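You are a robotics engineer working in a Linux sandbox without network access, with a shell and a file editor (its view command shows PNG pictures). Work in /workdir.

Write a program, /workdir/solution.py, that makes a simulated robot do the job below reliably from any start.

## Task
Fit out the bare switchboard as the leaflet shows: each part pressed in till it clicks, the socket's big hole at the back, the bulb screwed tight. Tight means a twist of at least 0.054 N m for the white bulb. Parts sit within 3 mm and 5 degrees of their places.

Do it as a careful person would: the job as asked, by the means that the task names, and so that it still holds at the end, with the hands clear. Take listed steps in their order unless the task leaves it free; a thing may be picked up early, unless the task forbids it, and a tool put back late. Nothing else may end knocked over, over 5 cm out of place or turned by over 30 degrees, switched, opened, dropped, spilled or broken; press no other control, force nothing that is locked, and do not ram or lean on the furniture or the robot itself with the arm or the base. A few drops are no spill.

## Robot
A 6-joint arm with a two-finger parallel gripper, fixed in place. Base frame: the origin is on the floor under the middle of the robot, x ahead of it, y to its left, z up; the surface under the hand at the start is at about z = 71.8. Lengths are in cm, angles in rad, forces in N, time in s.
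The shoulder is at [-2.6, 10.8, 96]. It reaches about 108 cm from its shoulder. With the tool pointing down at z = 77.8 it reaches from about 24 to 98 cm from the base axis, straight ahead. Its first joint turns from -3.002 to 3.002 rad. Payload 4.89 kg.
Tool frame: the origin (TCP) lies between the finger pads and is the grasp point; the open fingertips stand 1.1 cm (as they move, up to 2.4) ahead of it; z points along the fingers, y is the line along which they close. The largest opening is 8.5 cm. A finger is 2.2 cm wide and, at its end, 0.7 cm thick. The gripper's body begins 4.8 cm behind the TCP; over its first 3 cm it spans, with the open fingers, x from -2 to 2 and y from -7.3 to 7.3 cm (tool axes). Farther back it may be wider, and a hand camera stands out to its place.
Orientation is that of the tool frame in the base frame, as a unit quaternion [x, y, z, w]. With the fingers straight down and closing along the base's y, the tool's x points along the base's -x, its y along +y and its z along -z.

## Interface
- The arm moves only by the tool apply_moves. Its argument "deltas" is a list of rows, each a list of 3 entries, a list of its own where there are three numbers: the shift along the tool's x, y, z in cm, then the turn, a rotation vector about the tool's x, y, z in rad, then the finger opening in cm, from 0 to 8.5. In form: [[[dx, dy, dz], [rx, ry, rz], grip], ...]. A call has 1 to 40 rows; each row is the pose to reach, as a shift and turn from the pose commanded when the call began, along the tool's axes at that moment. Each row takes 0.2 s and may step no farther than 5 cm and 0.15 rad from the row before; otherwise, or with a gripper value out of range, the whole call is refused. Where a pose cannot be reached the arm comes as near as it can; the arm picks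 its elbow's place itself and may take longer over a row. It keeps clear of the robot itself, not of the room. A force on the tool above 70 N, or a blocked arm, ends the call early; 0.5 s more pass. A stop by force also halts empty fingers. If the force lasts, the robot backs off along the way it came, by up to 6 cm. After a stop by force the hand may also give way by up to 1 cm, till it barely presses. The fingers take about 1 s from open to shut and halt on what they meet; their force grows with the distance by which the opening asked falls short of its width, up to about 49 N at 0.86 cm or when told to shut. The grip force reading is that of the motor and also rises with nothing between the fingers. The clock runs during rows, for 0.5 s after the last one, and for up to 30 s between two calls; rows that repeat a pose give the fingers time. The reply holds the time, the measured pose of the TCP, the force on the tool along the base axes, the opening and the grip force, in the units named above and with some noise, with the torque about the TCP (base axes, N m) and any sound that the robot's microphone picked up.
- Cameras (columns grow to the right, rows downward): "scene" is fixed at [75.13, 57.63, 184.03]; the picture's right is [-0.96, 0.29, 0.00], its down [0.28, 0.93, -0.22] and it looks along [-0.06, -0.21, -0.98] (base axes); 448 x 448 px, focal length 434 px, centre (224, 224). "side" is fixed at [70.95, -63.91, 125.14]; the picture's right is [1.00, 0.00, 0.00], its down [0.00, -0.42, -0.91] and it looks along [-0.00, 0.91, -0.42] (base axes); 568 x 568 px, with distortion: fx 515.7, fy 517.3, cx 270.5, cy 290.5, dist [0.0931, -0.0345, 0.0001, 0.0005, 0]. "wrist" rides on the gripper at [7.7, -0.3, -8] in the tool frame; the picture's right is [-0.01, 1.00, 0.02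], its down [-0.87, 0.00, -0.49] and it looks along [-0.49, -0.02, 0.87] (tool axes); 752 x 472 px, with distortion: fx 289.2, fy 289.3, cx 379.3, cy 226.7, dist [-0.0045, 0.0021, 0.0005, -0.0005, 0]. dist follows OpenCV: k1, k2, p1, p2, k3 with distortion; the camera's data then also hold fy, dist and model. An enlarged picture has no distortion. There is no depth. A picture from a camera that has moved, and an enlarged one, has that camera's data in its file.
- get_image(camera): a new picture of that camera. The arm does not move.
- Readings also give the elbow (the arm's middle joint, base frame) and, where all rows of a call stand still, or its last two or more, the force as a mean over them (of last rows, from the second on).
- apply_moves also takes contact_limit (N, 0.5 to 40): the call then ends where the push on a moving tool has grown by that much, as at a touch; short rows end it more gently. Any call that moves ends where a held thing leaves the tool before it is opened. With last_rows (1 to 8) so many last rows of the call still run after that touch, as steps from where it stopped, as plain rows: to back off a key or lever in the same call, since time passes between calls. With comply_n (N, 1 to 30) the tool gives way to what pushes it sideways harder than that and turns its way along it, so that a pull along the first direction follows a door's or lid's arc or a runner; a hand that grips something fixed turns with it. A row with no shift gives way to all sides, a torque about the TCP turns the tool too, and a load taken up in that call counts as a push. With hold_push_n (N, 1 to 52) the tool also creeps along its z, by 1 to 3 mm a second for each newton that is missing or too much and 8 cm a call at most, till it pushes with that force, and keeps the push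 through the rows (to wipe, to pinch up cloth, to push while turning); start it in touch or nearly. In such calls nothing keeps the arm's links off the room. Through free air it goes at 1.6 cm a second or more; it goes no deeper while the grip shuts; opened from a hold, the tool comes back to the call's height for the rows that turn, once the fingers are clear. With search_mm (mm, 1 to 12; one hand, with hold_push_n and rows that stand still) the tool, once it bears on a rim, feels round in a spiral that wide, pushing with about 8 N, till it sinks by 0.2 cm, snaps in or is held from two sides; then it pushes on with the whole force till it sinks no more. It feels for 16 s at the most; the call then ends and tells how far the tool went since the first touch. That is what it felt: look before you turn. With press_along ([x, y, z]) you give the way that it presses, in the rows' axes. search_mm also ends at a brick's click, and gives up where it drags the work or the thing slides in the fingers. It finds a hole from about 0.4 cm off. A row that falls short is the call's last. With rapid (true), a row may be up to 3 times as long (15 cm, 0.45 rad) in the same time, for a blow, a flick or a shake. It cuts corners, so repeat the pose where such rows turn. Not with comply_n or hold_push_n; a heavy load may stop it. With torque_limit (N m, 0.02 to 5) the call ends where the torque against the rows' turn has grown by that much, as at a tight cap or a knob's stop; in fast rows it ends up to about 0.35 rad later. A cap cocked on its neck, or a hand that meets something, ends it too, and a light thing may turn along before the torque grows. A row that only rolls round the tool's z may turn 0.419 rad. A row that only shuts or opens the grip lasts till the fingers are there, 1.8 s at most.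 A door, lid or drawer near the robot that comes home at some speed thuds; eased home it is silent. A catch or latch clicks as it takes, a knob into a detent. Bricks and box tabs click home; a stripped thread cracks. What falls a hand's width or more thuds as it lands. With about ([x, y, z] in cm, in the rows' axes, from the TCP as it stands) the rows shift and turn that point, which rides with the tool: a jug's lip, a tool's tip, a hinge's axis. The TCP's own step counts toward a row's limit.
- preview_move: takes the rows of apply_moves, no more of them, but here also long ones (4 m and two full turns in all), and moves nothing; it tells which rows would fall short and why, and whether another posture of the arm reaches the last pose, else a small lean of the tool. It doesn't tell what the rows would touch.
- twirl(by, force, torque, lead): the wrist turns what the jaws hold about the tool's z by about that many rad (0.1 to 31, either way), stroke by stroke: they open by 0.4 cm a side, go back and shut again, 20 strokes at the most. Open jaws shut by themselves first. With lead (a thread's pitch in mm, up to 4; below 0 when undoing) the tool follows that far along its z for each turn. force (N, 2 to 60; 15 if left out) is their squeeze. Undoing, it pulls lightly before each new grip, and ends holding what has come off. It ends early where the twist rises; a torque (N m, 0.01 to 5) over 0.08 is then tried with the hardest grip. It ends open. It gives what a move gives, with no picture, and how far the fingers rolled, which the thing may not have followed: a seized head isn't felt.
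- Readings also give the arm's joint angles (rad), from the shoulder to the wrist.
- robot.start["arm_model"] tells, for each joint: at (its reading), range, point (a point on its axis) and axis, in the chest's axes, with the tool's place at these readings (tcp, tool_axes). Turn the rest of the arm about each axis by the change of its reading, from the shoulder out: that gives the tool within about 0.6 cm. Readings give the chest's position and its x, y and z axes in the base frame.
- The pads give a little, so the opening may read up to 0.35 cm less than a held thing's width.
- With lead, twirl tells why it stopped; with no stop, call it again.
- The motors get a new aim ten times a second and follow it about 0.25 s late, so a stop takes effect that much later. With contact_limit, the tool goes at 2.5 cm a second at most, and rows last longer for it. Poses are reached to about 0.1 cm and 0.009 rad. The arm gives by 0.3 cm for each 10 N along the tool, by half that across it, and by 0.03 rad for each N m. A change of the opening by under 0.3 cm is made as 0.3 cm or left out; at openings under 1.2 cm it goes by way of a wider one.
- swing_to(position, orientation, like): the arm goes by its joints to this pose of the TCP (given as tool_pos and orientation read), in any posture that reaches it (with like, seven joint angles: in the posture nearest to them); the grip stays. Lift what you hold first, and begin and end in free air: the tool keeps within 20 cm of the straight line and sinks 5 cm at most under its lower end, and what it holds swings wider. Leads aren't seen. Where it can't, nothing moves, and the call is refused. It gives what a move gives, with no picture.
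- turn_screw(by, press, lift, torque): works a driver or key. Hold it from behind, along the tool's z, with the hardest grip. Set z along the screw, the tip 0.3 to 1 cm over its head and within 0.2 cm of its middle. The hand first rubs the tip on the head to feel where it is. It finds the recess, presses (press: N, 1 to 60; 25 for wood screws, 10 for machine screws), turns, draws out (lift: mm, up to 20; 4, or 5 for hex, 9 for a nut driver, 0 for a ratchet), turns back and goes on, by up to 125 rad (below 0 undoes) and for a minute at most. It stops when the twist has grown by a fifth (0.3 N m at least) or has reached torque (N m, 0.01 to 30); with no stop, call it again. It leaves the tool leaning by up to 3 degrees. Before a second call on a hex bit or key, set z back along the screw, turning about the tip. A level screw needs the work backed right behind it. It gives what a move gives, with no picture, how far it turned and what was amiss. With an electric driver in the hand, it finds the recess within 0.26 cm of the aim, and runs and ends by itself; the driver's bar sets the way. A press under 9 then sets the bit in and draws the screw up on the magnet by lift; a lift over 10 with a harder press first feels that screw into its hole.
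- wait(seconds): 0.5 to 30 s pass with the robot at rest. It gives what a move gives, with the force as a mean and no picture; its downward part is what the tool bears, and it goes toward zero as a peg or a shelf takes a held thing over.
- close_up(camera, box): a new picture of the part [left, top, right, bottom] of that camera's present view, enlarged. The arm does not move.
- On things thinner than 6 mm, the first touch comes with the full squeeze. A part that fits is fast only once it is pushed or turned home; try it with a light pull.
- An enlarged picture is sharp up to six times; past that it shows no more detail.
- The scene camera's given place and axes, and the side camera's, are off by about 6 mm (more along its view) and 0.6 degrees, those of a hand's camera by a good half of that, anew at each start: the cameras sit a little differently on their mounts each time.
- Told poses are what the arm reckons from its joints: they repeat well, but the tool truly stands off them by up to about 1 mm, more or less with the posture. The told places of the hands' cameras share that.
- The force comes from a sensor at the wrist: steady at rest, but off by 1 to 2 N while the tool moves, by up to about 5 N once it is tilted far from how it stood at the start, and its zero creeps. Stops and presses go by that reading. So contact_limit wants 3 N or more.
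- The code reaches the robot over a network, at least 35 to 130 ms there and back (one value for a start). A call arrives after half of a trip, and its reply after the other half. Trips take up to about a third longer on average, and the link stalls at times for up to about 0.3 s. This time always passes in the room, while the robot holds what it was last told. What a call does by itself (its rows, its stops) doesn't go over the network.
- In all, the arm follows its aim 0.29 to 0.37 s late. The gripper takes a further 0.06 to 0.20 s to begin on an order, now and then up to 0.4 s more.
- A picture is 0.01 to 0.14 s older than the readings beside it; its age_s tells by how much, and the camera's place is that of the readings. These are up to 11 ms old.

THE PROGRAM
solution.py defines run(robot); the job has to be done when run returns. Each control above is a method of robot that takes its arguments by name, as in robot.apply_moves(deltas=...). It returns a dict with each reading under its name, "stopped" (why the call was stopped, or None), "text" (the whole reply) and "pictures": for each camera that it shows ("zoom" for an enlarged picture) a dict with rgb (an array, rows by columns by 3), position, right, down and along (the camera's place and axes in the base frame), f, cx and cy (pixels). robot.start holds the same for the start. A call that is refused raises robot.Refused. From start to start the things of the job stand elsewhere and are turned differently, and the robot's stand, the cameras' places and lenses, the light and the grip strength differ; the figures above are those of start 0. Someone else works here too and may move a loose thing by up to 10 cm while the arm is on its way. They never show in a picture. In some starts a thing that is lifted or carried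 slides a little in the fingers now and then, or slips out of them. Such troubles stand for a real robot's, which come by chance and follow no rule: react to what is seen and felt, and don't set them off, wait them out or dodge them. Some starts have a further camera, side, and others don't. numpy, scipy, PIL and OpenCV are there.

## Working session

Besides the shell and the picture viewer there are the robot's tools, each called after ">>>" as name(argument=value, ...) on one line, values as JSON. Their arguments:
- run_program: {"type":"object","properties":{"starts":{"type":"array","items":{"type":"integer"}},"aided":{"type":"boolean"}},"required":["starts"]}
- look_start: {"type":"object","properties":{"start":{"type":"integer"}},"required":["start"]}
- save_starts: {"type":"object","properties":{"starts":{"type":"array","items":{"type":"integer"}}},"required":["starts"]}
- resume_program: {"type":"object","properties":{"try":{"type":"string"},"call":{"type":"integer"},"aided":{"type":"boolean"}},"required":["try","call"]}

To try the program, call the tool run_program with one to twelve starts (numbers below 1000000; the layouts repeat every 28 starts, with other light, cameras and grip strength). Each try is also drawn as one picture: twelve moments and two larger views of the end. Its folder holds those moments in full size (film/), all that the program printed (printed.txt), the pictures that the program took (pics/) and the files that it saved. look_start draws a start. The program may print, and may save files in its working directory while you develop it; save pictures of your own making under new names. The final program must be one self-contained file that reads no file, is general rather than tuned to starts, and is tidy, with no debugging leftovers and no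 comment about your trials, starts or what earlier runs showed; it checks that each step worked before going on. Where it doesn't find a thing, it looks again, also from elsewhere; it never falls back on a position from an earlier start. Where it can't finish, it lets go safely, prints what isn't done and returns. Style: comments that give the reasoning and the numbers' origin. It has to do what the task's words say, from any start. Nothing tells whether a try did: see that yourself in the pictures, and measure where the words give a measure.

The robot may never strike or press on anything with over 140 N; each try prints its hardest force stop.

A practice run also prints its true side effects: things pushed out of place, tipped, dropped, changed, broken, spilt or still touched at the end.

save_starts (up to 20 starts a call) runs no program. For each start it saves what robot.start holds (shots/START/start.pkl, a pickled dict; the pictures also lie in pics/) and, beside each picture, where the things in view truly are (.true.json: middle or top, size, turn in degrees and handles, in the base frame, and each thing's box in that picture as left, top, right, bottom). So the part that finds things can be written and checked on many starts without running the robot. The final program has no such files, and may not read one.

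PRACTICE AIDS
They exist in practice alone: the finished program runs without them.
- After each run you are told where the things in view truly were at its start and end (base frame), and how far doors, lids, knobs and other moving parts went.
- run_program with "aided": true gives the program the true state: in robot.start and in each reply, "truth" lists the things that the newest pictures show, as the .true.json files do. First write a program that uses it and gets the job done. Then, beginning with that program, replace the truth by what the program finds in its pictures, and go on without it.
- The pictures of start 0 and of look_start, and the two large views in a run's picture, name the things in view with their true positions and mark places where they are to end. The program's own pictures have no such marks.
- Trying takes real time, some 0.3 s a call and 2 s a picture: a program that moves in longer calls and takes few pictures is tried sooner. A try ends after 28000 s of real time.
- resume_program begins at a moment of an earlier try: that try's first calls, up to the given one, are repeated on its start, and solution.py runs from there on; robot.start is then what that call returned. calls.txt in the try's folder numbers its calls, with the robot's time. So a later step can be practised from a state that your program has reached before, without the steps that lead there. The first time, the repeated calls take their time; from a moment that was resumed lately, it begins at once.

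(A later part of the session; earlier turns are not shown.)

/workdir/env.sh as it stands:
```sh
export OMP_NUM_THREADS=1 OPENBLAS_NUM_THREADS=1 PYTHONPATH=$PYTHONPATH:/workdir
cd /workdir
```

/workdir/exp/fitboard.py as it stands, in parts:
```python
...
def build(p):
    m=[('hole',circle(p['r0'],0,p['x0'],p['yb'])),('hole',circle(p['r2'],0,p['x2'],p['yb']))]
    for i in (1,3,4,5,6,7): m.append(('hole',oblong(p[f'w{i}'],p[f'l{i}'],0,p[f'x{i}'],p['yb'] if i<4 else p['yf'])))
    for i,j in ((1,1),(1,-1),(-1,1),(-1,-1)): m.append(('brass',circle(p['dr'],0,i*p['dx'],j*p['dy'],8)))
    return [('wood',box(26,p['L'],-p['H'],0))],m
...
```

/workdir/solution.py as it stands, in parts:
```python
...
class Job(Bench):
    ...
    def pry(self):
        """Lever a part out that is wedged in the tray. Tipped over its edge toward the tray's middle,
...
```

>>> run_program(starts=[146,174,202,140,142,145,147,148,149,150,151,152])

```text
start 146: the program ran to its end; ended at 1061 s after 590 calls; force stops 0; side effects: none; picture: runs/022_start146/film.png
truly, at the start (base frame, cm): bare switchboard middle [77.5, 44.0, 74.4], turned -45.0 degrees; bulb holder middle [47.0, 58.0, 75.3], turned -146.0 degrees; three-pin module middle [48.9, 80.9, 74.7], turned 36.0 degrees; china fuse base middle [50.8, 67.7, 74.5], turned -134.0 degrees; pilot lamp middle [36.0, 65.6, 74.2], turned -93.0 degrees; white switch middle [35.8, 69.7, 74.7], turned -122.0 degrees; white switch middle [56.1, 50.1, 74.7], turned -122.0 degrees; fan regulator middle [42.9, 75.8, 74.9], turned -29.0 degrees; red switch middle [56.1, 61.8, 74.7], turned 56.0 degrees; china fuse carrier middle [62.0, 72.8, 74.8], turned 40.0 degrees; regulator knob middle [40.8, 63.7, 74.1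], turned -113.0 degrees; blue adaptor middle [54.6, 74.6, 75.0], turned -45.0 degrees; white bulb middle [66.4, 62.7, 77.0], turned 12.0 degrees; fittings board middle [52.2, 66.1, 73.2], turned -45.0 degrees
truly, at the end (base frame, cm): bare switchboard middle [77.5, 44.0, 74.4], turned -45.0 degrees; bulb holder middle [73.6, 53.2, 77.3], turned -163.0 degrees; three-pin module middle [86.6, 40.1, 76.7], turned -45.0 degrees; china fuse base middle [78.6, 48.2, 76.4], turned 135.0 degrees; pilot lamp middle [82.1, 44.6, 76.6], turned 161.0 degrees; white switch middle [70.5, 45.0, 76.6], turned 135.0 degrees; white switch middle [66.8, 48.7, 76.6], turned -45.0 degrees; fan regulator middle [75.6, 39.8, 76.8], turned 45.0 degrees; red switch middle [80.9, 34.5, 76.6], turned 135.0 degrees; china fuse carrier middle [78.6, 48.2, 78.6], turned -45.0 degrees; regulator knob middle [75.6, 39.8, 78.7], turned -143.0 degrees; blue adaptor middle [86.7, 40.2, 78.8], turned -45.0 degrees; white bulb middle [73.6, 53.2, 81.7], turned 80.0 degrees; eggshell half middle [85.5, 56.0, 73.4], turned -59.0 degrees; eggshell half middle [87.6, 65.4, 73.4], turned 155.0 degrees; spent match middle [72.5, 75.6, 72.3], turned 128.0 degrees
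truly, parts that move: power key slides from 0 (shut) to 2 (open) mm: -0 at the start, -0 to -0 on the way, -0 at the end; matchbox tray slides from 0 (shut) to 34 (open) mm: 0 at the start, 0 to 0 on the way, 0 at the end; minus key slides from 0 (shut) to 2 (open) mm: -0 at the start, -0 to -0 on the way, -0 at the end
Trying again: the bulb has slipped out of the fingers.
Looking for the bulb.
Trying again: the bulb does not enter its seat.
All parts are fitted, and the bulb is tight.

start 174: the program ran to its end; ended at 1116 s after 671 calls; force stops 0; side effects: none; picture: runs/022_start174/film.png
truly, at the start (base frame, cm): bare switchboard middle [77.5, 44.0, 74.4], turned -45.0 degrees; bulb holder middle [47.0, 58.0, 75.3], turned -146.0 degrees; three-pin module middle [48.9, 80.9, 74.7], turned 36.0 degrees; china fuse base middle [50.8, 67.7, 74.5], turned -134.0 degrees; pilot lamp middle [36.0, 65.6, 74.2], turned -93.0 degrees; white switch middle [35.8, 69.7, 74.7], turned -122.0 degrees; white switch middle [56.1, 50.1, 74.7], turned -122.0 degrees; fan regulator middle [42.9, 75.8, 74.9], turned -29.0 degrees; red switch middle [56.1, 61.8, 74.7], turned 56.0 degrees; china fuse carrier middle [62.0, 72.8, 74.8], turned 40.0 degrees; regulator knob middle [40.8, 63.7, 74.1], turned -113.0 degrees; blue adaptor middle [54.6, 74.6, 75.0], turned -45.0 degrees; white bulb middle [66.4, 62.7, 77.0], turned 12.0 degrees; fittings board middle [52.2, 66.1, 73.2], turned -45.0 degrees
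truly, at the end (base frame, cm): bare switchboard middle [77.5, 44.1, 74.4], turned -45.0 degrees; bulb holder middle [73.7, 53.2, 77.3], turned -132.0 degrees; three-pin module middle [86.6, 40.1, 76.7], turned -45.0 degrees; china fuse base middle [78.6, 48.2, 76.4], turned -45.0 degrees; pilot lamp middle [82.1, 44.6, 76.6], turned 73.0 degrees; white switch middle [70.5, 45.0, 76.6], turned -45.0 degrees; white switch middle [66.8, 48.7, 76.6], turned -45.0 degrees; fan regulator middle [75.6, 39.9, 76.8], turned 45.0 degrees; red switch middle [80.9, 34.5, 76.6], turned 135.0 degrees; china fuse carrier middle [78.6, 48.2, 78.5], turned 135.0 degrees; regulator knob middle [75.6, 39.9, 78.7], turned -173.0 degrees; blue adaptor middle [86.7, 40.2, 78.7], turned -46.0 degrees; white bulb middle [73.7, 53.2, 81.7], turned -173.0 degrees; eggshell half middle [85.5, 56.0, 73.4], turned -59.0 degrees; eggshell half middle [87.6, 65.4, 73.4], turned 155.0 degrees; spent match middle [72.5, 75.6, 72.3], turned 128.0 degrees
truly, parts that move: matchbox tray slides from 0 (shut) to 34 (open) mm: 0 at the start, 0 to 0 on the way, 0 at the end; minus key slides from 0 (shut) to 2 (open) mm: -0 at the start, -0 to -0 on the way, -0 at the end
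Trying again: the regulator has slipped out of the fingers.
Looking for the regulator.
Trying again: the fuse carrier is no longer where it was.
Trying again: stopped on the way: stopped in row 6: the held thing left the tool; the commanded pose is now the measured one.
Looking for the fuse carrier.
Trying again: the bulb has slipped out of the fingers.
Looking for the bulb.
Trying again: the fingers did not close on the bulb as they should.
All parts are fitted, and the bulb is tight.

start 202: the program ran to its end; ended at 864 s after 521 calls; force stops 1, the hardest at 70 N; side effects: none; picture: runs/022_start202/film.png
truly, at the start (base frame, cm): bare switchboard middle [77.5, 44.0, 74.4], turned -45.0 degrees; bulb holder middle [47.0, 58.0, 75.3], turned -146.0 degrees; three-pin module middle [48.9, 80.9, 74.7], turned 36.0 degrees; china fuse base middle [50.8, 67.7, 74.5], turned -134.0 degrees; pilot lamp middle [36.0, 65.6, 74.2], turned -93.0 degrees; white switch middle [35.8, 69.7, 74.7], turned -122.0 degrees; white switch middle [56.1, 50.1, 74.7], turned -122.0 degrees; fan regulator middle [42.9, 75.8, 74.9], turned -29.0 degrees; red switch middle [56.1, 61.8, 74.7], turned 56.0 degrees; china fuse carrier middle [62.0, 72.8, 74.8], turned 40.0 degrees; regulator knob middle [40.8, 63.7, 74.1], turned -113.0 degrees; blue adaptor middle [54.6, 74.6, 75.0], turned -45.0 degrees; white bulb middle [66.4, 62.7, 77.0], turned 12.0 degrees
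truly, at the end (base frame, cm): bare switchboard middle [77.5, 44.1, 74.4], turned -45.0 degrees; bulb holder middle [73.7, 53.2, 77.4], turned -132.0 degrees; three-pin module middle [86.6, 40.1, 76.7], turned -45.0 degrees; china fuse base middle [78.7, 48.2, 76.4], turned 135.0 degrees; pilot lamp middle [82.1, 44.7, 76.6], turned 147.0 degrees; white switch middle [70.5, 45.1, 76.6], turned -45.0 degrees; white switch middle [66.9, 48.8, 76.6], turned -45.0 degrees; fan regulator middle [75.6, 39.9, 76.8], turned 44.0 degrees; red switch middle [80.9, 34.5, 76.6], turned 135.0 degrees; china fuse carrier middle [78.6, 48.2, 78.5], turned -45.0 degrees; regulator knob middle [75.6, 39.9, 78.7], turned -155.0 degrees; blue adaptor middle [86.7, 40.2, 78.7], turned -45.0 degrees; white bulb middle [73.7, 53.2, 81.8], turned 147.0 degrees; eggshell half middle [85.5, 56.0, 73.4], turned -59.0 degrees; eggshell half middle [87.6, 65.4, 73.4], turned 155.0 degrees; spent match middle [72.5, 75.6, 72.3], turned 128.0 degrees
truly, parts that move: matchbox tray slides from 0 (shut) to 34 (open) mm: 0 at the start, 0 to 0 on the way, 0 at the end
All parts are fitted, and the bulb is tight.

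start 140: the program ran to its end; ended at 804 s after 493 calls; force stops 1, the hardest at 70 N; side effects: none; picture: runs/022_start140/film.png
truly, at the start (base frame, cm): bare switchboard middle [69.4, 37.1, 73.7], turned -31.0 degrees; bulb holder middle [43.6, 61.9, 74.5], turned -55.0 degrees; three-pin module middle [47.6, 74.9, 74.0], turned -175.0 degrees; china fuse base middle [45.9, 54.1, 73.8], turned 121.0 degrees; pilot lamp middle [40.6, 51.1, 73.6], turned -44.0 degrees; white switch middle [31.2, 59.1, 73.2], turned 35.0 degrees; white switch middle [46.4, 47.6, 74.0], turned 136.0 degrees; fan regulator middle [39.2, 68.3, 74.2], turned -55.0 degrees; red switch middle [53.1, 50.0, 74.0], turned 32.0 degrees; china fuse carrier middle [53.3, 60.4, 74.1], turned 123.0 degrees; regulator knob middle [36.5, 60.8, 73.5], turned 100.0 degrees; blue adaptor middle [49.1, 66.6, 74.3], turned -55.0 degrees; white bulb middle [62.4, 59.3, 73.6], turned 160.0 degrees; fittings board middle [45.8, 59.8, 72.7], turned -55.0 degrees
truly, at the end (base frame, cm): 
truly, parts that move: matchbox tray slides from 0 (shut) to 34 (open) mm: 0 at the start, 0 to 0 on the way, 0 at the end
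Trying again: the bulb holder is not home yet.
All parts are fitted, and the bulb is tight.

start 142: the program ran to its end; ended at 903 s after 564 calls; force stops 0; side effects: none; picture: runs/022_start142/film.png
truly, at the start (base frame, cm): bare switchboard middle [67.6, 43.3, 74.7], turned -38.0 degrees; bulb holder middle [37.9, 65.3, 75.5], turned 163.0 degrees; three-pin module middle [38.0, 81.1, 75.0], turned 76.0 degrees; china fuse base middle [41.1, 56.7, 74.8], turned -100.0 degrees; pilot lamp middle [37.5, 48.9, 73.8], turned 106.0 degrees; white switch middle [29.3, 68.1, 75.0], turned -14.0 degrees; white switch middle [44.5, 46.7, 75.0], turned 120.0 degrees; fan regulator middle [34.4, 71.0, 75.2], turned -61.0 degrees; red switch middle [49.2, 51.8, 75.0], turned -179.0 degrees; china fuse carrier middle [54.0, 67.7, 74.3], turned 49.0 degrees; regulator knob middle [34.1, 59.7, 74.5], turned -131.0 degrees; blue adaptor middle [43.3, 71.3, 75.3], turned -44.0 degrees; white bulb middle [53.8, 61.2, 77.0], turned 66.0 degrees
truly, at the end (base frame, cm): bare switchboard middle [67.6, 43.3, 74.7], turned -38.0 degrees; bulb holder middle [63.4, 50.7, 77.2], turned 100.0 degrees; three-pin module middle [75.9, 40.8, 76.7], turned -38.0 degrees; china fuse base middle [68.1, 47.0, 76.5], turned -38.0 degrees; pilot lamp middle [71.5, 44.2, 76.7], turned -149.0 degrees; white switch middle [57.9, 46.2, 76.7], turned -38.0 degrees; white switch middle [61.4, 43.4, 76.7], turned 142.0 degrees; fan regulator middle [66.4, 39.4, 76.9], turned -128.0 degrees; red switch middle [71.5, 35.3, 76.7], turned 141.0 degrees; china fuse carrier middle [68.1, 47.0, 78.3], turned -39.0 degrees; regulator knob middle [66.4, 39.4, 78.5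], turned -140.0 degrees; blue adaptor middle [75.9, 40.9, 78.5], turned -38.0 degrees; white bulb middle [63.4, 50.8, 81.1], turned -54.0 degrees; eggshell half middle [76.0, 58.7, 74.0], turned 169.0 degrees; eggshell half middle [77.8, 64.0, 74.0], turned 160.0 degrees; minus key middle [82.9, 77.1, 90.8], slid to -0.0 (shut 0.0, open 0.2)
truly, parts that move: matchbox tray slides from 0 (shut) to 34 (open) mm: 0 at the start, 0 to 0 on the way, 0 at the end; brass gas spindle turns from 0 (shut) to 160 (open) degrees: 0 at the start, 0 to 0 on the way, 0 at the end; minus key slides from 0 (shut) to 2 (open) mm: -0 at the start, -0 to -0 on the way, -0 at the end
Trying again: the fuse base is no longer where it was.
All parts are fitted, and the bulb is tight.

start 145: the program ran to its end; ended at 753 s after 469 calls; force stops 0; side effects: none; picture: runs/022_start145/film.png
truly, at the start (base frame, cm): bare switchboard middle [74.7, 42.6, 74.3], turned -47.0 degrees; bulb holder middle [35.3, 53.8, 75.2], turned 41.0 degrees; three-pin module middle [40.2, 76.4, 74.6], turned 170.0 degrees; china fuse base middle [48.4, 55.0, 74.4], turned 114.0 degrees; pilot lamp middle [41.2, 53.0, 74.5], turned 154.0 degrees; white switch middle [34.2, 61.9, 74.5], turned -7.0 degrees; white switch middle [44.6, 49.0, 74.5], turned 106.0 degrees; fan regulator middle [43.1, 60.5, 74.8], turned -135.0 degrees; red switch middle [55.1, 50.2, 74.5], turned 89.0 degrees; china fuse carrier middle [53.4, 62.9, 74.7], turned 142.0 degrees; regulator knob middle [51.5, 43.0, 74.0], turned -121.0 degrees; blue adaptor middle [41.2, 68.2, 74.9], turned -38.0 degrees; white bulb middle [54.9, 71.2, 74.1], turned 176.0 degrees; fittings board middle [45.7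, 59.8, 73.1], turned -38.0 degrees
truly, at the end (base frame, cm): bare switchboard middle [74.7, 42.6, 74.3], turned -47.0 degrees; bulb holder middle [71.2, 51.4, 77.0], turned -25.0 degrees; three-pin module middle [83.3, 38.6, 76.5], turned -47.0 degrees; china fuse base middle [75.8, 46.6, 76.3], turned 133.0 degrees; pilot lamp middle [79.1, 43.1, 76.4], turned 122.0 degrees; white switch middle [67.9, 43.7, 76.4], turned -47.0 degrees; white switch middle [64.5, 47.3, 76.4], turned 133.0 degrees; fan regulator middle [72.7, 38.6, 76.6], turned -137.0 degrees; red switch middle [77.7, 33.3, 76.4], turned -47.0 degrees; china fuse carrier middle [75.8, 46.6, 78.2], turned 133.0 degrees; regulator knob middle [72.7, 38.6, 78.4], turned -177.0 degrees; blue adaptor middle [83.4, 38.7, 78.4], turned -47.0 degrees; white bulb middle [71.2, 51.4, 81.3], turned -73.0 degrees; minus key middle [86.8, 77.0, 90.2], slid to -0.0 (shut 0.0, open 0.2); eggshell half middle [81.7, 63.9, 73.4], turned 160.0 degrees; plus key middle [93.4, 70.8, 90.2], slid to -0.0 (shut 0.0, open 0.2)
truly, parts that move: power key slides from 0 (shut) to 2 (open) mm: -0 at the start, -0 to -0 on the way, -0 at the end; matchbox tray slides from 0 (shut) to 35 (open) mm: 0 at the start, 0 to 0 on the way, 0 at the end; minus key slides from 0 (shut) to 2 (open) mm: -0 at the start, -0 to -0 on the way, -0 at the end; plus key slides from 0 (shut) to 2 (open) mm: -0 at the start, -0 to -0 on the way, -0 at the end
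Trying again: the fingers did not close on the bulb as they should.
All parts are fitted, and the bulb is tight.

start 147: the program ran to its end; ended at 895 s after 534 calls; force stops 1, the hardest at 70 N; side effects: none; picture: runs/022_start147/film.png
truly, at the start (base frame, cm): bare switchboard middle [83.1, 45.3, 74.5], turned -59.0 degrees; bulb holder middle [51.3, 80.0, 75.4], turned -57.0 degrees; three-pin module middle [46.7, 72.2, 74.8], turned -57.0 degrees; china fuse base middle [60.4, 61.0, 74.6], turned 118.0 degrees; pilot lamp middle [50.1, 62.4, 74.3], turned 129.0 degrees; white switch middle [38.6, 69.3, 74.7], turned 76.0 degrees; white switch middle [55.3, 50.2, 74.7], turned -84.0 degrees; fan regulator middle [53.1, 68.4, 75.0], turned -47.0 degrees; red switch middle [63.8, 56.7, 74.7], turned 106.0 degrees; china fuse carrier middle [62.4, 50.3, 74.5], turned 139.0 degrees; regulator knob middle [68.6, 69.5, 73.8], turned -170.0 degrees; blue adaptor middle [57.8, 73.3, 75.1], turned -46.0 degrees; white bulb middle [69.0, 61.4, 77.0], turned -90.0 degrees
truly, at the end (base frame, cm): bare switchboard middle [82.9, 45.1, 74.5], turned -58.0 degrees; bulb holder middle [81.1, 54.6, 77.3], turned -116.0 degrees; three-pin module middle [90.7, 39.5, 76.7], turned -58.0 degrees; china fuse base middle [84.8, 48.8, 76.5], turned 122.0 degrees; pilot lamp middle [87.3, 44.7, 76.6], turned 111.0 degrees; white switch middle [76.4, 47.5, 76.6], turned 122.0 degrees; white switch middle [73.7, 51.8, 76.6], turned -58.0 degrees; fan regulator middle [80.1, 41.5, 76.9], turned -58.0 degrees; red switch middle [84.1, 35.3, 76.6], turned 122.0 degrees; china fuse carrier middle [84.8, 48.8, 78.5], turned -58.0 degrees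; regulator knob middle [80.2, 41.5, 78.7], turned 156.0 degrees; blue adaptor middle [90.8, 39.5, 78.7], turned -58.0 degrees; white bulb middle [81.1, 54.6, 81.6], turned 97.0 degrees; blue jar lid middle [102.6, 53.6, 84.2], turned -44.0 degrees; eggshell half middle [94.3, 55.0, 73.5], turned -105.0 degrees; turmeric jar middle [102.6, 53.6, 78.5], turned -44.0 degrees
truly, parts that move: matchbox tray slides from 0 (shut) to 38 (open) mm: 0 at the start, 0 to 0 on the way, 0 at the end
Trying again: the bulb has slipped out of the fingers.
Looking for the bulb.
All parts are fitted, and the bulb is tight.

start 148: the program ran to its end; ended at 909 s after 548 calls; force stops 1, the hardest at 70 N; side effects: none; picture: runs/022_start148/film.png
truly, at the start (base frame, cm): bare switchboard middle [75.1, 49.2, 73.4], turned -39.0 degrees; bulb holder middle [36.3, 74.0, 74.2], turned -126.0 degrees; three-pin module middle [40.6, 80.5, 73.7], turned -149.0 degrees; china fuse base middle [47.5, 61.5, 73.5], turned 55.0 degrees; pilot lamp middle [31.1, 65.5, 72.7], turned -162.0 degrees; white switch middle [36.6, 61.8, 73.6], turned 24.0 degrees; white switch middle [48.8, 51.8, 73.6], turned -14.0 degrees; fan regulator middle [40.3, 67.2, 73.8], turned 70.0 degrees; red switch middle [53.3, 58.6, 73.6], turned 121.0 degrees; china fuse carrier middle [50.2, 82.6, 72.6], turned -174.0 degrees; regulator knob middle [44.0, 55.8, 73.1], turned -130.0 degrees; blue adaptor middle [47.0, 74.9, 73.9], turned -52.0 degrees; white bulb middle [56.7, 64.0, 75.6], turned 174.0 degrees; switchboard leaflet middle [95.5, 19.1, 84.3], turned -54.0 degrees
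truly, at the end (base frame, cm): bare switchboard middle [75.1, 49.2, 73.4], turned -39.0 degrees; bulb holder middle [70.9, 56.8, 75.9], turned -127.0 degrees; three-pin module middle [83.3, 46.6, 75.4], turned -40.0 degrees; china fuse base middle [75.7, 52.9, 75.2], turned 141.0 degrees; pilot lamp middle [79.0, 50.1, 75.3], turned -75.0 degrees; white switch middle [65.4, 52.2, 75.3], turned -39.0 degrees; white switch middle [68.9, 49.4, 75.3], turned -39.0 degrees; fan regulator middle [73.8, 45.4, 75.5], turned 140.0 degrees; red switch middle [78.9, 41.2, 75.3], turned -39.0 degrees; china fuse carrier middle [75.7, 52.9, 77.0], turned -39.0 degrees; regulator knob middle [73.8, 45.4, 77.1], turned 176.0 degrees; blue adaptor middle [83.4, 46.7, 77.2], turned -40.0 degrees; white bulb middle [70.9, 56.8, 79.7], turned 109.0 degrees; minus key middle [90.6, 77.2, 89.5], slid to -0.0 (shut 0.0, open 0.2); eggshell half middle [82.2, 59.2, 72.6], turned -161.0 degrees; eggshell half middle [83.8, 64.9, 72.6], turned 153.0 degrees
truly, parts that move: matchbox tray slides from 0 (shut) to 37 (open) mm: 0 at the start, 0 to 0 on the way, 0 at the end; minus key slides from 0 (shut) to 2 (open) mm: -0 at the start, -0 to -0 on the way, -0 at the end
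Trying again: the bulb holder is no longer where it was.
Looking for the bulb holder.
All parts are fitted, and the bulb is tight.

start 149: the program ran to its end; ended at 802 s after 478 calls; force stops 0; side effects: none; picture: runs/022_start149/film.png
truly, at the start (base frame, cm): bare switchboard middle [70.1, 42.5, 74.0], turned 44.0 degrees; bulb holder middle [45.2, 62.0, 74.9], turned -62.0 degrees; three-pin module middle [45.4, 79.7, 74.3], turned 180.0 degrees; china fuse base middle [49.3, 57.3, 74.1], turned 104.0 degrees; pilot lamp middle [38.7, 56.3, 73.8], turned 2.0 degrees; white switch middle [32.9, 67.7, 74.2], turned 143.0 degrees; white switch middle [48.6, 47.5, 74.2], turned 105.0 degrees; fan regulator middle [39.1, 72.1, 74.5], turned -29.0 degrees; red switch middle [56.0, 53.6, 74.2], turned 121.0 degrees; china fuse carrier middle [56.3, 63.8, 74.4], turned 130.0 degrees; regulator knob middle [34.0, 62.2, 73.7], turned -5.0 degrees; blue adaptor middle [50.9, 70.4, 74.6], turned -50.0 degrees; white bulb middle [61.5, 57.7, 76.5], turned -141.0 degrees; fittings board middle [47.8, 62.2, 72.8], turned -50.0 degrees
truly, at the end (base frame, cm): bare switchboard middle [70.1, 42.5, 74.0], turned 44.0 degrees; bulb holder middle [61.0, 38.9, 76.8], turned -107.0 degrees; three-pin module middle [74.1, 51.4, 76.2], turned 44.0 degrees; china fuse base middle [66.1, 43.7, 76.0], turned 44.0 degrees; pilot lamp middle [69.6, 47.1, 76.2], turned -18.0 degrees; white switch middle [69.0, 35.6, 76.2], turned 44.0 degrees; white switch middle [65.3, 32.1, 76.2], turned 44.0 degrees; fan regulator middle [74.2, 40.6, 76.4], turned -46.0 degrees; red switch middle [79.6, 45.7, 76.2], turned 44.0 degrees; china fuse carrier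 middle [66.1, 43.7, 78.0], turned 44.0 degrees; regulator knob middle [74.2, 40.6, 78.2], turned -36.0 degrees; blue adaptor middle [74.0, 51.5, 78.2], turned 44.0 degrees; white bulb middle [61.0, 38.9, 81.2], turned -43.0 degrees; fittings board middle [47.8, 62.2, 72.8], turned -50.0 degrees; spent match middle [70.8, 69.0, 71.9], turned -11.0 degrees; eggshell half middle [87.3, 51.5, 73.0], turned -126.0 degrees
truly, parts that move: power key slides from 0 (shut) to 2 (open) mm: -0 at the start, -0 to -0 on the way, -0 at the end; brass gas spindle turns from 0 (shut) to 160 (open) degrees: 0 at the start, 0 to 0 on the way, 0 at the end; matchbox tray slides from 0 (shut) to 33 (open) mm: 0 at the start, 0 to 0 on the way, 0 at the end
All parts are fitted, and the bulb is tight.

start 150: the program ran to its end; ended at 929 s after 563 calls; force stops 0; side effects: none; picture: runs/022_start150/film.png
truly, at the start (base frame, cm): bare switchboard middle [82.2, 34.1, 74.3], turned -55.0 degrees; bulb holder middle [48.7, 66.4, 75.2], turned -150.0 degrees; three-pin module middle [38.4, 59.4, 74.4], turned 100.0 degrees; china fuse base middle [55.9, 46.9, 74.4], turned 79.0 degrees; pilot lamp middle [60.3, 40.9, 74.2], turned 106.0 degrees; white switch middle [41.6, 51.4, 74.6], turned -28.0 degrees; white switch middle [57.0, 38.2, 74.6], turned 121.0 degrees; fan regulator middle [52.5, 52.5, 74.8], turned 106.0 degrees; red switch middle [64.5, 42.4, 74.6], turned 40.0 degrees; china fuse carrier middle [50.1, 44.4, 74.3], turned -169.0 degrees; regulator knob middle [46.1, 50.8, 74.1], turned 43.0 degrees; blue adaptor middle [60.7, 63.4, 74.1], turned -135.0 degrees; white bulb middle [65.9, 61.9, 74.2], turned -68.0 degrees;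 fittings board middle [53.9, 52.2, 73.2], turned -43.0 degrees
truly, at the end (base frame, cm): 
truly, parts that move: matchbox tray slides from 0 (shut) to 35 (open) mm: 0 at the start, 0 to 0 on the way, 0 at the end
All parts are fitted, and the bulb is tight.

start 151: the program ran to its end; ended at 889 s after 543 calls; force stops 2, the hardest at 70 N; side effects: none; picture: runs/022_start151/film.png
truly, at the start (base frame, cm): bare switchboard middle [77.8, 38.1, 73.6], turned -48.0 degrees; bulb holder middle [50.9, 72.0, 74.5], turned -158.0 degrees; three-pin module middle [55.6, 80.4, 73.7], turned -118.0 degrees; china fuse base middle [61.5, 52.2, 73.8], turned 123.0 degrees; pilot lamp middle [52.9, 53.6, 73.5], turned 126.0 degrees; white switch middle [44.0, 68.8, 73.9], turned 125.0 degrees; white switch middle [55.9, 47.2, 73.9], turned -16.0 degrees; fan regulator middle [51.3, 63.7, 74.1], turned -156.0 degrees; red switch middle [58.6, 57.8, 73.9], turned 144.0 degrees; china fuse carrier middle [59.2, 41.8, 72.9], turned -7.0 degrees; regulator knob middle [48.3, 56.9, 73.4], turned -177.0 degrees; blue adaptor middle [60.1, 68.4, 74.2], turned -61.0 degrees; white bulb middle [69.5, 68.3, 73.5], turned -95.0 degrees
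truly, at the end (base frame, cm): bare switchboard middle [77.8, 38.1, 73.6], turned -48.0 degrees; bulb holder middle [74.7, 46.5, 76.2], turned 177.0 degrees; three-pin module middle [85.8, 34.1, 75.7], turned -48.0 degrees; china fuse base middle [79.0, 41.7, 75.5], turned 132.0 degrees; pilot lamp middle [82.0, 38.4, 75.7], turned 105.0 degrees; white switch middle [68.4, 42.7, 75.7], turned 132.0 degrees; white switch middle [71.5, 39.2, 75.7], turned -48.0 degrees; fan regulator middle [75.9, 34.4, 75.9], turned 132.0 degrees; red switch middle [80.4, 29.3, 75.7], turned 132.0 degrees; china fuse carrier middle [79.0, 41.7, 77.4], turned 132.0 degrees; regulator knob middle [75.9, 34.4, 77.5], turned 179.0 degrees; blue adaptor middle [85.9, 34.2, 77.6], turned -48.0 degrees; white bulb middle [74.7, 46.5, 80.2], turned -170.0 degrees; spent match middle [78.0, 64.6, 71.8], turned 140.0 degrees; spent match middle [77.8, 68.3, 71.8], turned -1.0 degrees; fittings board middle [55.9, 61.6, 72.6], turned -61.0 degrees
truly, parts that move: matchbox tray slides from 0 (shut) to 37 (open) mm: 0 at the start, 0 to 0 on the way, 0 at the end
All parts are fitted, and the bulb is tight.

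start 152: the program ran to its end; ended at 992 s after 559 calls; force stops 0; side effects: none; picture: runs/022_start152/film.png
truly, at the start (base frame, cm): bare switchboard middle [70.7, 48.4, 73.4], turned -36.0 degrees; bulb holder middle [45.0, 73.9, 74.3], turned -55.0 degrees; three-pin module middle [44.7, 90.5, 73.5], turned 4.0 degrees; china fuse base middle [55.4, 66.9, 73.5], turned 31.0 degrees; pilot lamp middle [53.3, 54.4, 72.5], turned -91.0 degrees; white switch middle [33.0, 74.3, 73.7], turned -107.0 degrees; white switch middle [50.2, 58.9, 73.7], turned 163.0 degrees; fan regulator middle [34.7, 82.2, 73.9], turned 88.0 degrees; red switch middle [48.5, 68.9, 73.7], turned 149.0 degrees; china fuse carrier middle [39.1, 71.7, 73.4], turned 37.0 degrees; regulator knob middle [43.7, 63.7, 73.2], turned -149.0 degrees; blue adaptor middle [47.7, 81.1, 74.0], turned -40.0 degrees; white bulb middle [59.1, 71.2, 75.8], turned 142.0 degrees; switchboard leaflet middle [98.9, 22.1, 84.2], turned -54.0 degrees
truly, at the end (base frame, cm): bare switchboard middle [70.8, 48.4, 73.4], turned -36.0 degrees; bulb holder middle [66.0, 55.9, 76.0], turned -46.0 degrees; three-pin module middle [79.4, 46.2, 75.5], turned -36.0 degrees; china fuse base middle [71.2, 52.2, 75.3], turned -36.0 degrees; pilot lamp middle [74.8, 49.6, 75.4], turned -107.0 degrees; white switch middle [60.6, 50.9, 75.4], turned -36.0 degrees; white switch middle [64.4, 48.2, 75.4], turned 144.0 degrees; fan regulator middle [69.7, 44.4, 75.6], turned 54.0 degrees; red switch middle [75.2, 40.4, 75.4], turned 144.0 degrees; china fuse carrier middle [71.2, 52.2, 77.2], turned -35.0 degrees; regulator knob middle [69.7, 44.4, 77.3], turned -155.0 degrees; blue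 adaptor middle [79.5, 46.3, 77.3], turned -36.0 degrees; white bulb middle [66.0, 55.9, 80.0], turned -138.0 degrees; spent match middle [67.3, 79.4, 71.6], turned -45.0 degrees; eggshell half middle [82.7, 67.0, 72.7], turned -150.0 degrees; eggshell half middle [83.8, 60.1, 72.7], turned -145.0 degrees
truly, parts that move: matchbox tray slides from 0 (shut) to 34 (open) mm: 0 at the start, 0 to 0 on the way, 0 at the end
All parts are fitted, and the bulb is tight.
```

```bash
cd /workdir; . ./env.sh; cp solution.py sol_022.py
python audit.py 022; for r in 146 174 145 147; do echo; sed -n '/== bulb [0-9]/,$p' runs/022_start$r/log.txt | grep -v "board\|weight" | cut -c1-130; done
```

```text
022_start140 snaps 111111111110 F 52 search 001000000010 off [0.02 0.04 0.11] minsc 0.79 twirl ['9.18T', '0.0T'] [] cpu 58.45
022_start142 snaps 111111111110 F 40 search 010000000000 off [0.04 0.03 0.07] minsc 0.73 twirl ['8.1T', '0.0T'] [] cpu 77.84
022_start145 snaps 111111111110 F 40 search 100000000000 off [0.02 0.05 0.07] minsc 0.77 twirl ['7.94T', '0.02T'] [] cpu 60.17
022_start146 snaps 111111111110 F 40 search 001000001006 off [0.05 0.07 0.16] minsc 0.7 twirl ['9.21T', '0.02T'] [] cpu 82.22
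022_start147 snaps 111111111110 F 40 search 110000010000 off [0.06 0.04 0.17] minsc 0.73 twirl ['9.32T', '0.02T'] [] cpu 75.98
022_start148 snaps 111111111110 F 52 search 010010000000 off [0.02 0.04 0.14] minsc 0.59 twirl ['7.64T', '0.02T'] [] cpu 111.59
022_start149 snaps 111111111110 F 40 search 001000000000 off [0.09 0.08 0.14] minsc 0.47 twirl ['10.0?', '0.31T', '0.0T'] [] cpu 72.35
022_start150 snaps 111111111110 F 40 search 001000000000 off [0.01 0.03 0.12] minsc 0.79 twirl ['8.92T', '0.0T'] [] cpu 79.42
022_start151 snaps 111111111110 F 40 search 000000000000 off [0.01 0.02 0.13] minsc 0.71 twirl ['7.96T', '0.02T'] [] cpu 93.74
022_start152 snaps 111111111110 F 40 search 000000001010 off [0.03 0.04 0.12] minsc 0.7 twirl ['10.0?', '0.66T', '0.0T'] [] cpu 91.09
022_start174 snaps 111111111110 F 40 search 000000000000 off [0.06 0.06 0.19] minsc 0.78 twirl ['9.23T', '0.02T'] [] cpu 124.67
022_start202 snaps 111111111110 F 40 search 001100101000 off [0.05 0.02 0.2 ] minsc 0.61 twirl ['9.23T', '0.02T'] [] cpu 70.99

471 == bulb 756.6 70.59
475     seen [('bulb', 0.95, 0)] 3
475     plan True 0.93 [0. 0.] 4.82 6.02
477     last look 0.87 [-0.03  0.03  0.  ]
480     grip 4.82 4.64 48.0 [0.28 0.33 0.18]
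481     stop: stopped in row 2: the held thing left the tool; the commanded pose is now the measured one
482     stop: stopped in row 3: the held thing left the tool; the commanded pose is now the measured one
482 !! Trying again: the bulb has slipped out of the fingers.
486 !! Looking for the bulb.
492     seen [('bulb', 0.76, 0)] 3
496     seen [('bulb', 0.81, 0)] 3
496     plan True 0.96 [0. 0.] 4.82 6.02
498     last look 0.88 [ 0.01 -0.05 -0.  ]
501     grip 4.82 4.76 17.1 [-0.35  0.07  0.22]
504     held 0.58 0.8 [-0.42  0.02 -0.15] [  0. -17.   0.]
506     held 0.81 0.81 [-0.04  0.01 -0.02] [0.  0.1 0. ]
510     touch 1.73 [-0.  0.] 16.9
511     light push 1.72
512     search 1.61 [-0.13 -0.08] None
517     held 0.43 0.78 [-0.08  0.01 -0.1 ] [ 0.   0.3 -0. ]
521     touch 1.67 [0.01 0.01] 16.59
522     light push 1.67
523     search 1.61 [0.06 0.02] None
528     held 0.76 0.76 [-0.01  0.   -0.01] [ 0.  0. -0.]
532     touch 1.66 [-0.04 -0.02] 16.56
533     light push 1.65
534     search 1.56 [0.1 0.2] None
538 !! Trying again: the bulb does not enter its seat.
543     held 0.83 0.83 [-0.   -0.   -0.01] [ 0.  0. -0.]
545     held 0.82 0.82 [-0.01  0.01 -0.01] [0. 0. 0.]
549     touch 1.61 [0.01 0.04] 16.52
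550     light push 1.59
551     search 1.63 [-0.18 -0.19] None
556     held 0.72 0.72 [-0.    0.01 -0.01] [0. 0. 0.]
560     touch 1.59 [-0.01 -0.02] 16.51
561     light push 1.58
562     search 1.5 [ 0.04 -0.09] None
567     held 0.55 0.82 [ 0.07 -0.   -0.15] [ 0.   0.1 -0. ]
571     touch 1.66 [0.03 0.01] 16.4
572     light push 1.66
573     stop: stopped in row 5: it sank and bears again, or is held from two sides; the commanded pose is now the measured o
573     search 0.54 [0.02 0.43] stopped in row 5: it sank and bears again, or is held from two sides; the commanded pose is now th
580     last look 0.96 [-0.05 -0.26 -0.02]
582     twirl the twist at the wrist rose to the torque asked for 9.21 [0.02 0.02 0.15]
583     twirl the twist at the wrist rose to the torque asked for 0.02 [0.03 0.01 0.21]
589     seated 0.93 [-0.01 -0.01 -0.01] [-0.    0.   -0.01]
590 !! All parts are fitted, and the bulb is tight.
590 end 82.22

602 == bulb 961.9 117.48
606     seen [('bulb', 0.93, 0)] 5
606     plan True 0.92 [0. 0.] 4.83 6.03
608     last look 0.86 [-0.02 -0.01 -0.  ]
611     grip 4.83 4.67 43.3 [ 0.17 -0.01  0.5 ]
612     stop: stopped in row 2: the held thing left the tool; the commanded pose is now the measured one
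613     stop: stopped in row 3: the held thing left the tool; the commanded pose is now the measured one
613 !! Trying again: the bulb has slipped out of the fingers.
617 !! Looking for the bulb.
623     seen [('bulb', 0.92, 0)] 5
627     seen [('bulb', 0.94, 0)] 5
627     plan True 0.92 [0. 0.] 4.83 6.03
629     last look 0.86 [-0.03  0.01  0.  ]
632     stop: stopped in row 2: the held thing left the tool; the commanded pose is now the measured one
632     grip 4.83 4.64 3.6 [-0.29  0.43  0.81]
633 !! Trying again: the fingers did not close on the bulb as they should.
641     seen [('bulb', 0.89, 0)] 5
641     plan True 0.96 [0. 0.] 4.83 6.03
643     last look 0.88 [0.02 0.01 0.  ]
646     grip 4.83 4.76 17.7 [-0.25  0.15  0.62]
649     held 0.87 0.87 [-0.01  0.04 -0.01] [ 0. -0. -0.]
651     held 0.92 0.92 [-0.    0.01 -0.  ] [ 0. -0.  0.]
655     touch 0.51 [-0.02  0.04] 0.06
661     last look 0.97 [-0.01 -0.03  0.02]
663     twirl the twist at the wrist rose to the torque asked for 9.23 [-0.02  0.01  0.1 ]
664     twirl the twist at the wrist rose to the torque asked for 0.02 [-0.04 -0.02  0.17]
670     seated 0.81 [-0.06  0.    0.01] [-0.  0.  0.]
671 !! All parts are fitted, and the bulb is tight.
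671 end 124.67

420 == bulb 628.5 57.78
424     seen [('bulb', 0.84, 75)] 0
424     plan True 2.26 [146.4  72. ] 4.62 5.82
426     last look 0.97 [-0.01 -0.05  0.  ]
429     stop: stopped in row 2: the held thing left the tool; the commanded pose is now the measured one
429     grip 4.62 4.44 4.0 [-0.12  0.74  0.69]
430 !! Trying again: the fingers did not close on the bulb as they should.
438     seen [('bulb', 0.9, 75)] 0
438     plan True 2.26 [ 3.03 72.  ] 4.62 5.82
440     last look 0.98 [ 0.01 -0.02 -0.  ]
443     grip 4.62 4.44 16.2 [ 0.09 -0.11  1.28]
446     held 0.94 0.94 [ 0.01 -0.    0.01] [ 0.   0.  -0.3]
449     held 0.84 0.84 [ 0.   -0.    0.01] [ 0.  0. -0.]
453     stop: stopped in row 9: the held thing left the tool; the commanded pose is now the measured one
453     touch 0.57 [-0.02 -0.05] 72.03
459     last look 0.98 [-0.13  0.   -0.14]
461     twirl the twist at the wrist rose to the torque asked for 7.94 [ 0.04 -0.02  0.2 ]
462     twirl the twist at the wrist rose to the torque asked for 0.02 [0.03 0.   0.28]
468     seated 0.94 [ 0.01 -0.   -0.03] [-0.  0. -0.]
469 !! All parts are fitted, and the bulb is tight.
469 end 60.17

469 == bulb 733.6 66.15
473     seen [('bulb', 0.96, 0)] 4
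473     plan True 0.94 [0. 0.] 4.69 5.89
475     last look 0.85 [ 0.   -0.02  0.  ]
478     stop: stopped in row 2: the held thing left the tool; the commanded pose is now the measured one
478     grip 4.69 4.52 5.1 [0.1  0.12 0.36]
479     stop: stopped in row 4: the held thing left the tool; the commanded pose is now the measured one
480 !! Trying again: the bulb has slipped out of the fingers.
484 !! Looking for the bulb.
490     seen [('bulb', 0.9, 0)] 4
494     seen [('bulb', 0.95, 0)] 4
494     plan True 0.96 [0. 0.] 4.69 5.89
496     last look 0.85 [ 0. -0.  0.]
499     grip 4.69 4.67 16.0 [ 0.17 -0.44  0.5 ]
502     held 0.89 0.89 [ 0.   -0.01  0.01] [ 0.  -0.1  0. ]
504     held 0.9 0.9 [-0.   -0.    0.01] [-0.  -0.1 -0. ]
508     touch 0.53 [-0.05 -0.02] 0.16
514     last look 0.96 [-0.01  0.    0.07]
516     twirl the twist at the wrist rose to the torque asked for 9.32 [-0.01  0.04  0.18]
517     twirl the twist at the wrist rose to the torque asked for 0.02 [-0.02  0.03  0.25]
523     seated 0.81 [0.03 0.01 0.06] [ 0.  0. -0.]
528     slid [ 3.35  2.81 -0.  ] [3.07 2.54 0.  ] [-9.17 -8.    1.67] None
534 !! All parts are fitted, and the bulb is tight.
534 end 75.98
```

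```bash
cd /workdir && ls && wc -l src/* && cat build.sh
```

```text
__pycache__
audit.py
build.sh
ed.py
env.sh
exp
lg
lib.py
mont.py
pics
resume.py
runs
shots
show.py
showc.py
sol_022.py
solution.py
src
start0
tr.py
v
    86 src/00_head.py
    43 src/01_note.py
   111 src/10_shape.py
   154 src/20_parts.py
   205 src/30_vision.py
   102 src/32_find.py
   183 src/34_spot.py
   141 src/40_arm.py
    49 src/42_eyes.py
    53 src/45_ground.py
   347 src/50_bench.py
   136 src/60_plan.py
   550 src/70_job.py
    18 src/99_dev.py
  2178 total
#!/bin/sh
cd /workdir && cat src/*.py > solution.py && python3 -m py_compile solution.py && python3 -m pyflakes solution.py 2>/dev/null; wc solution.py
```

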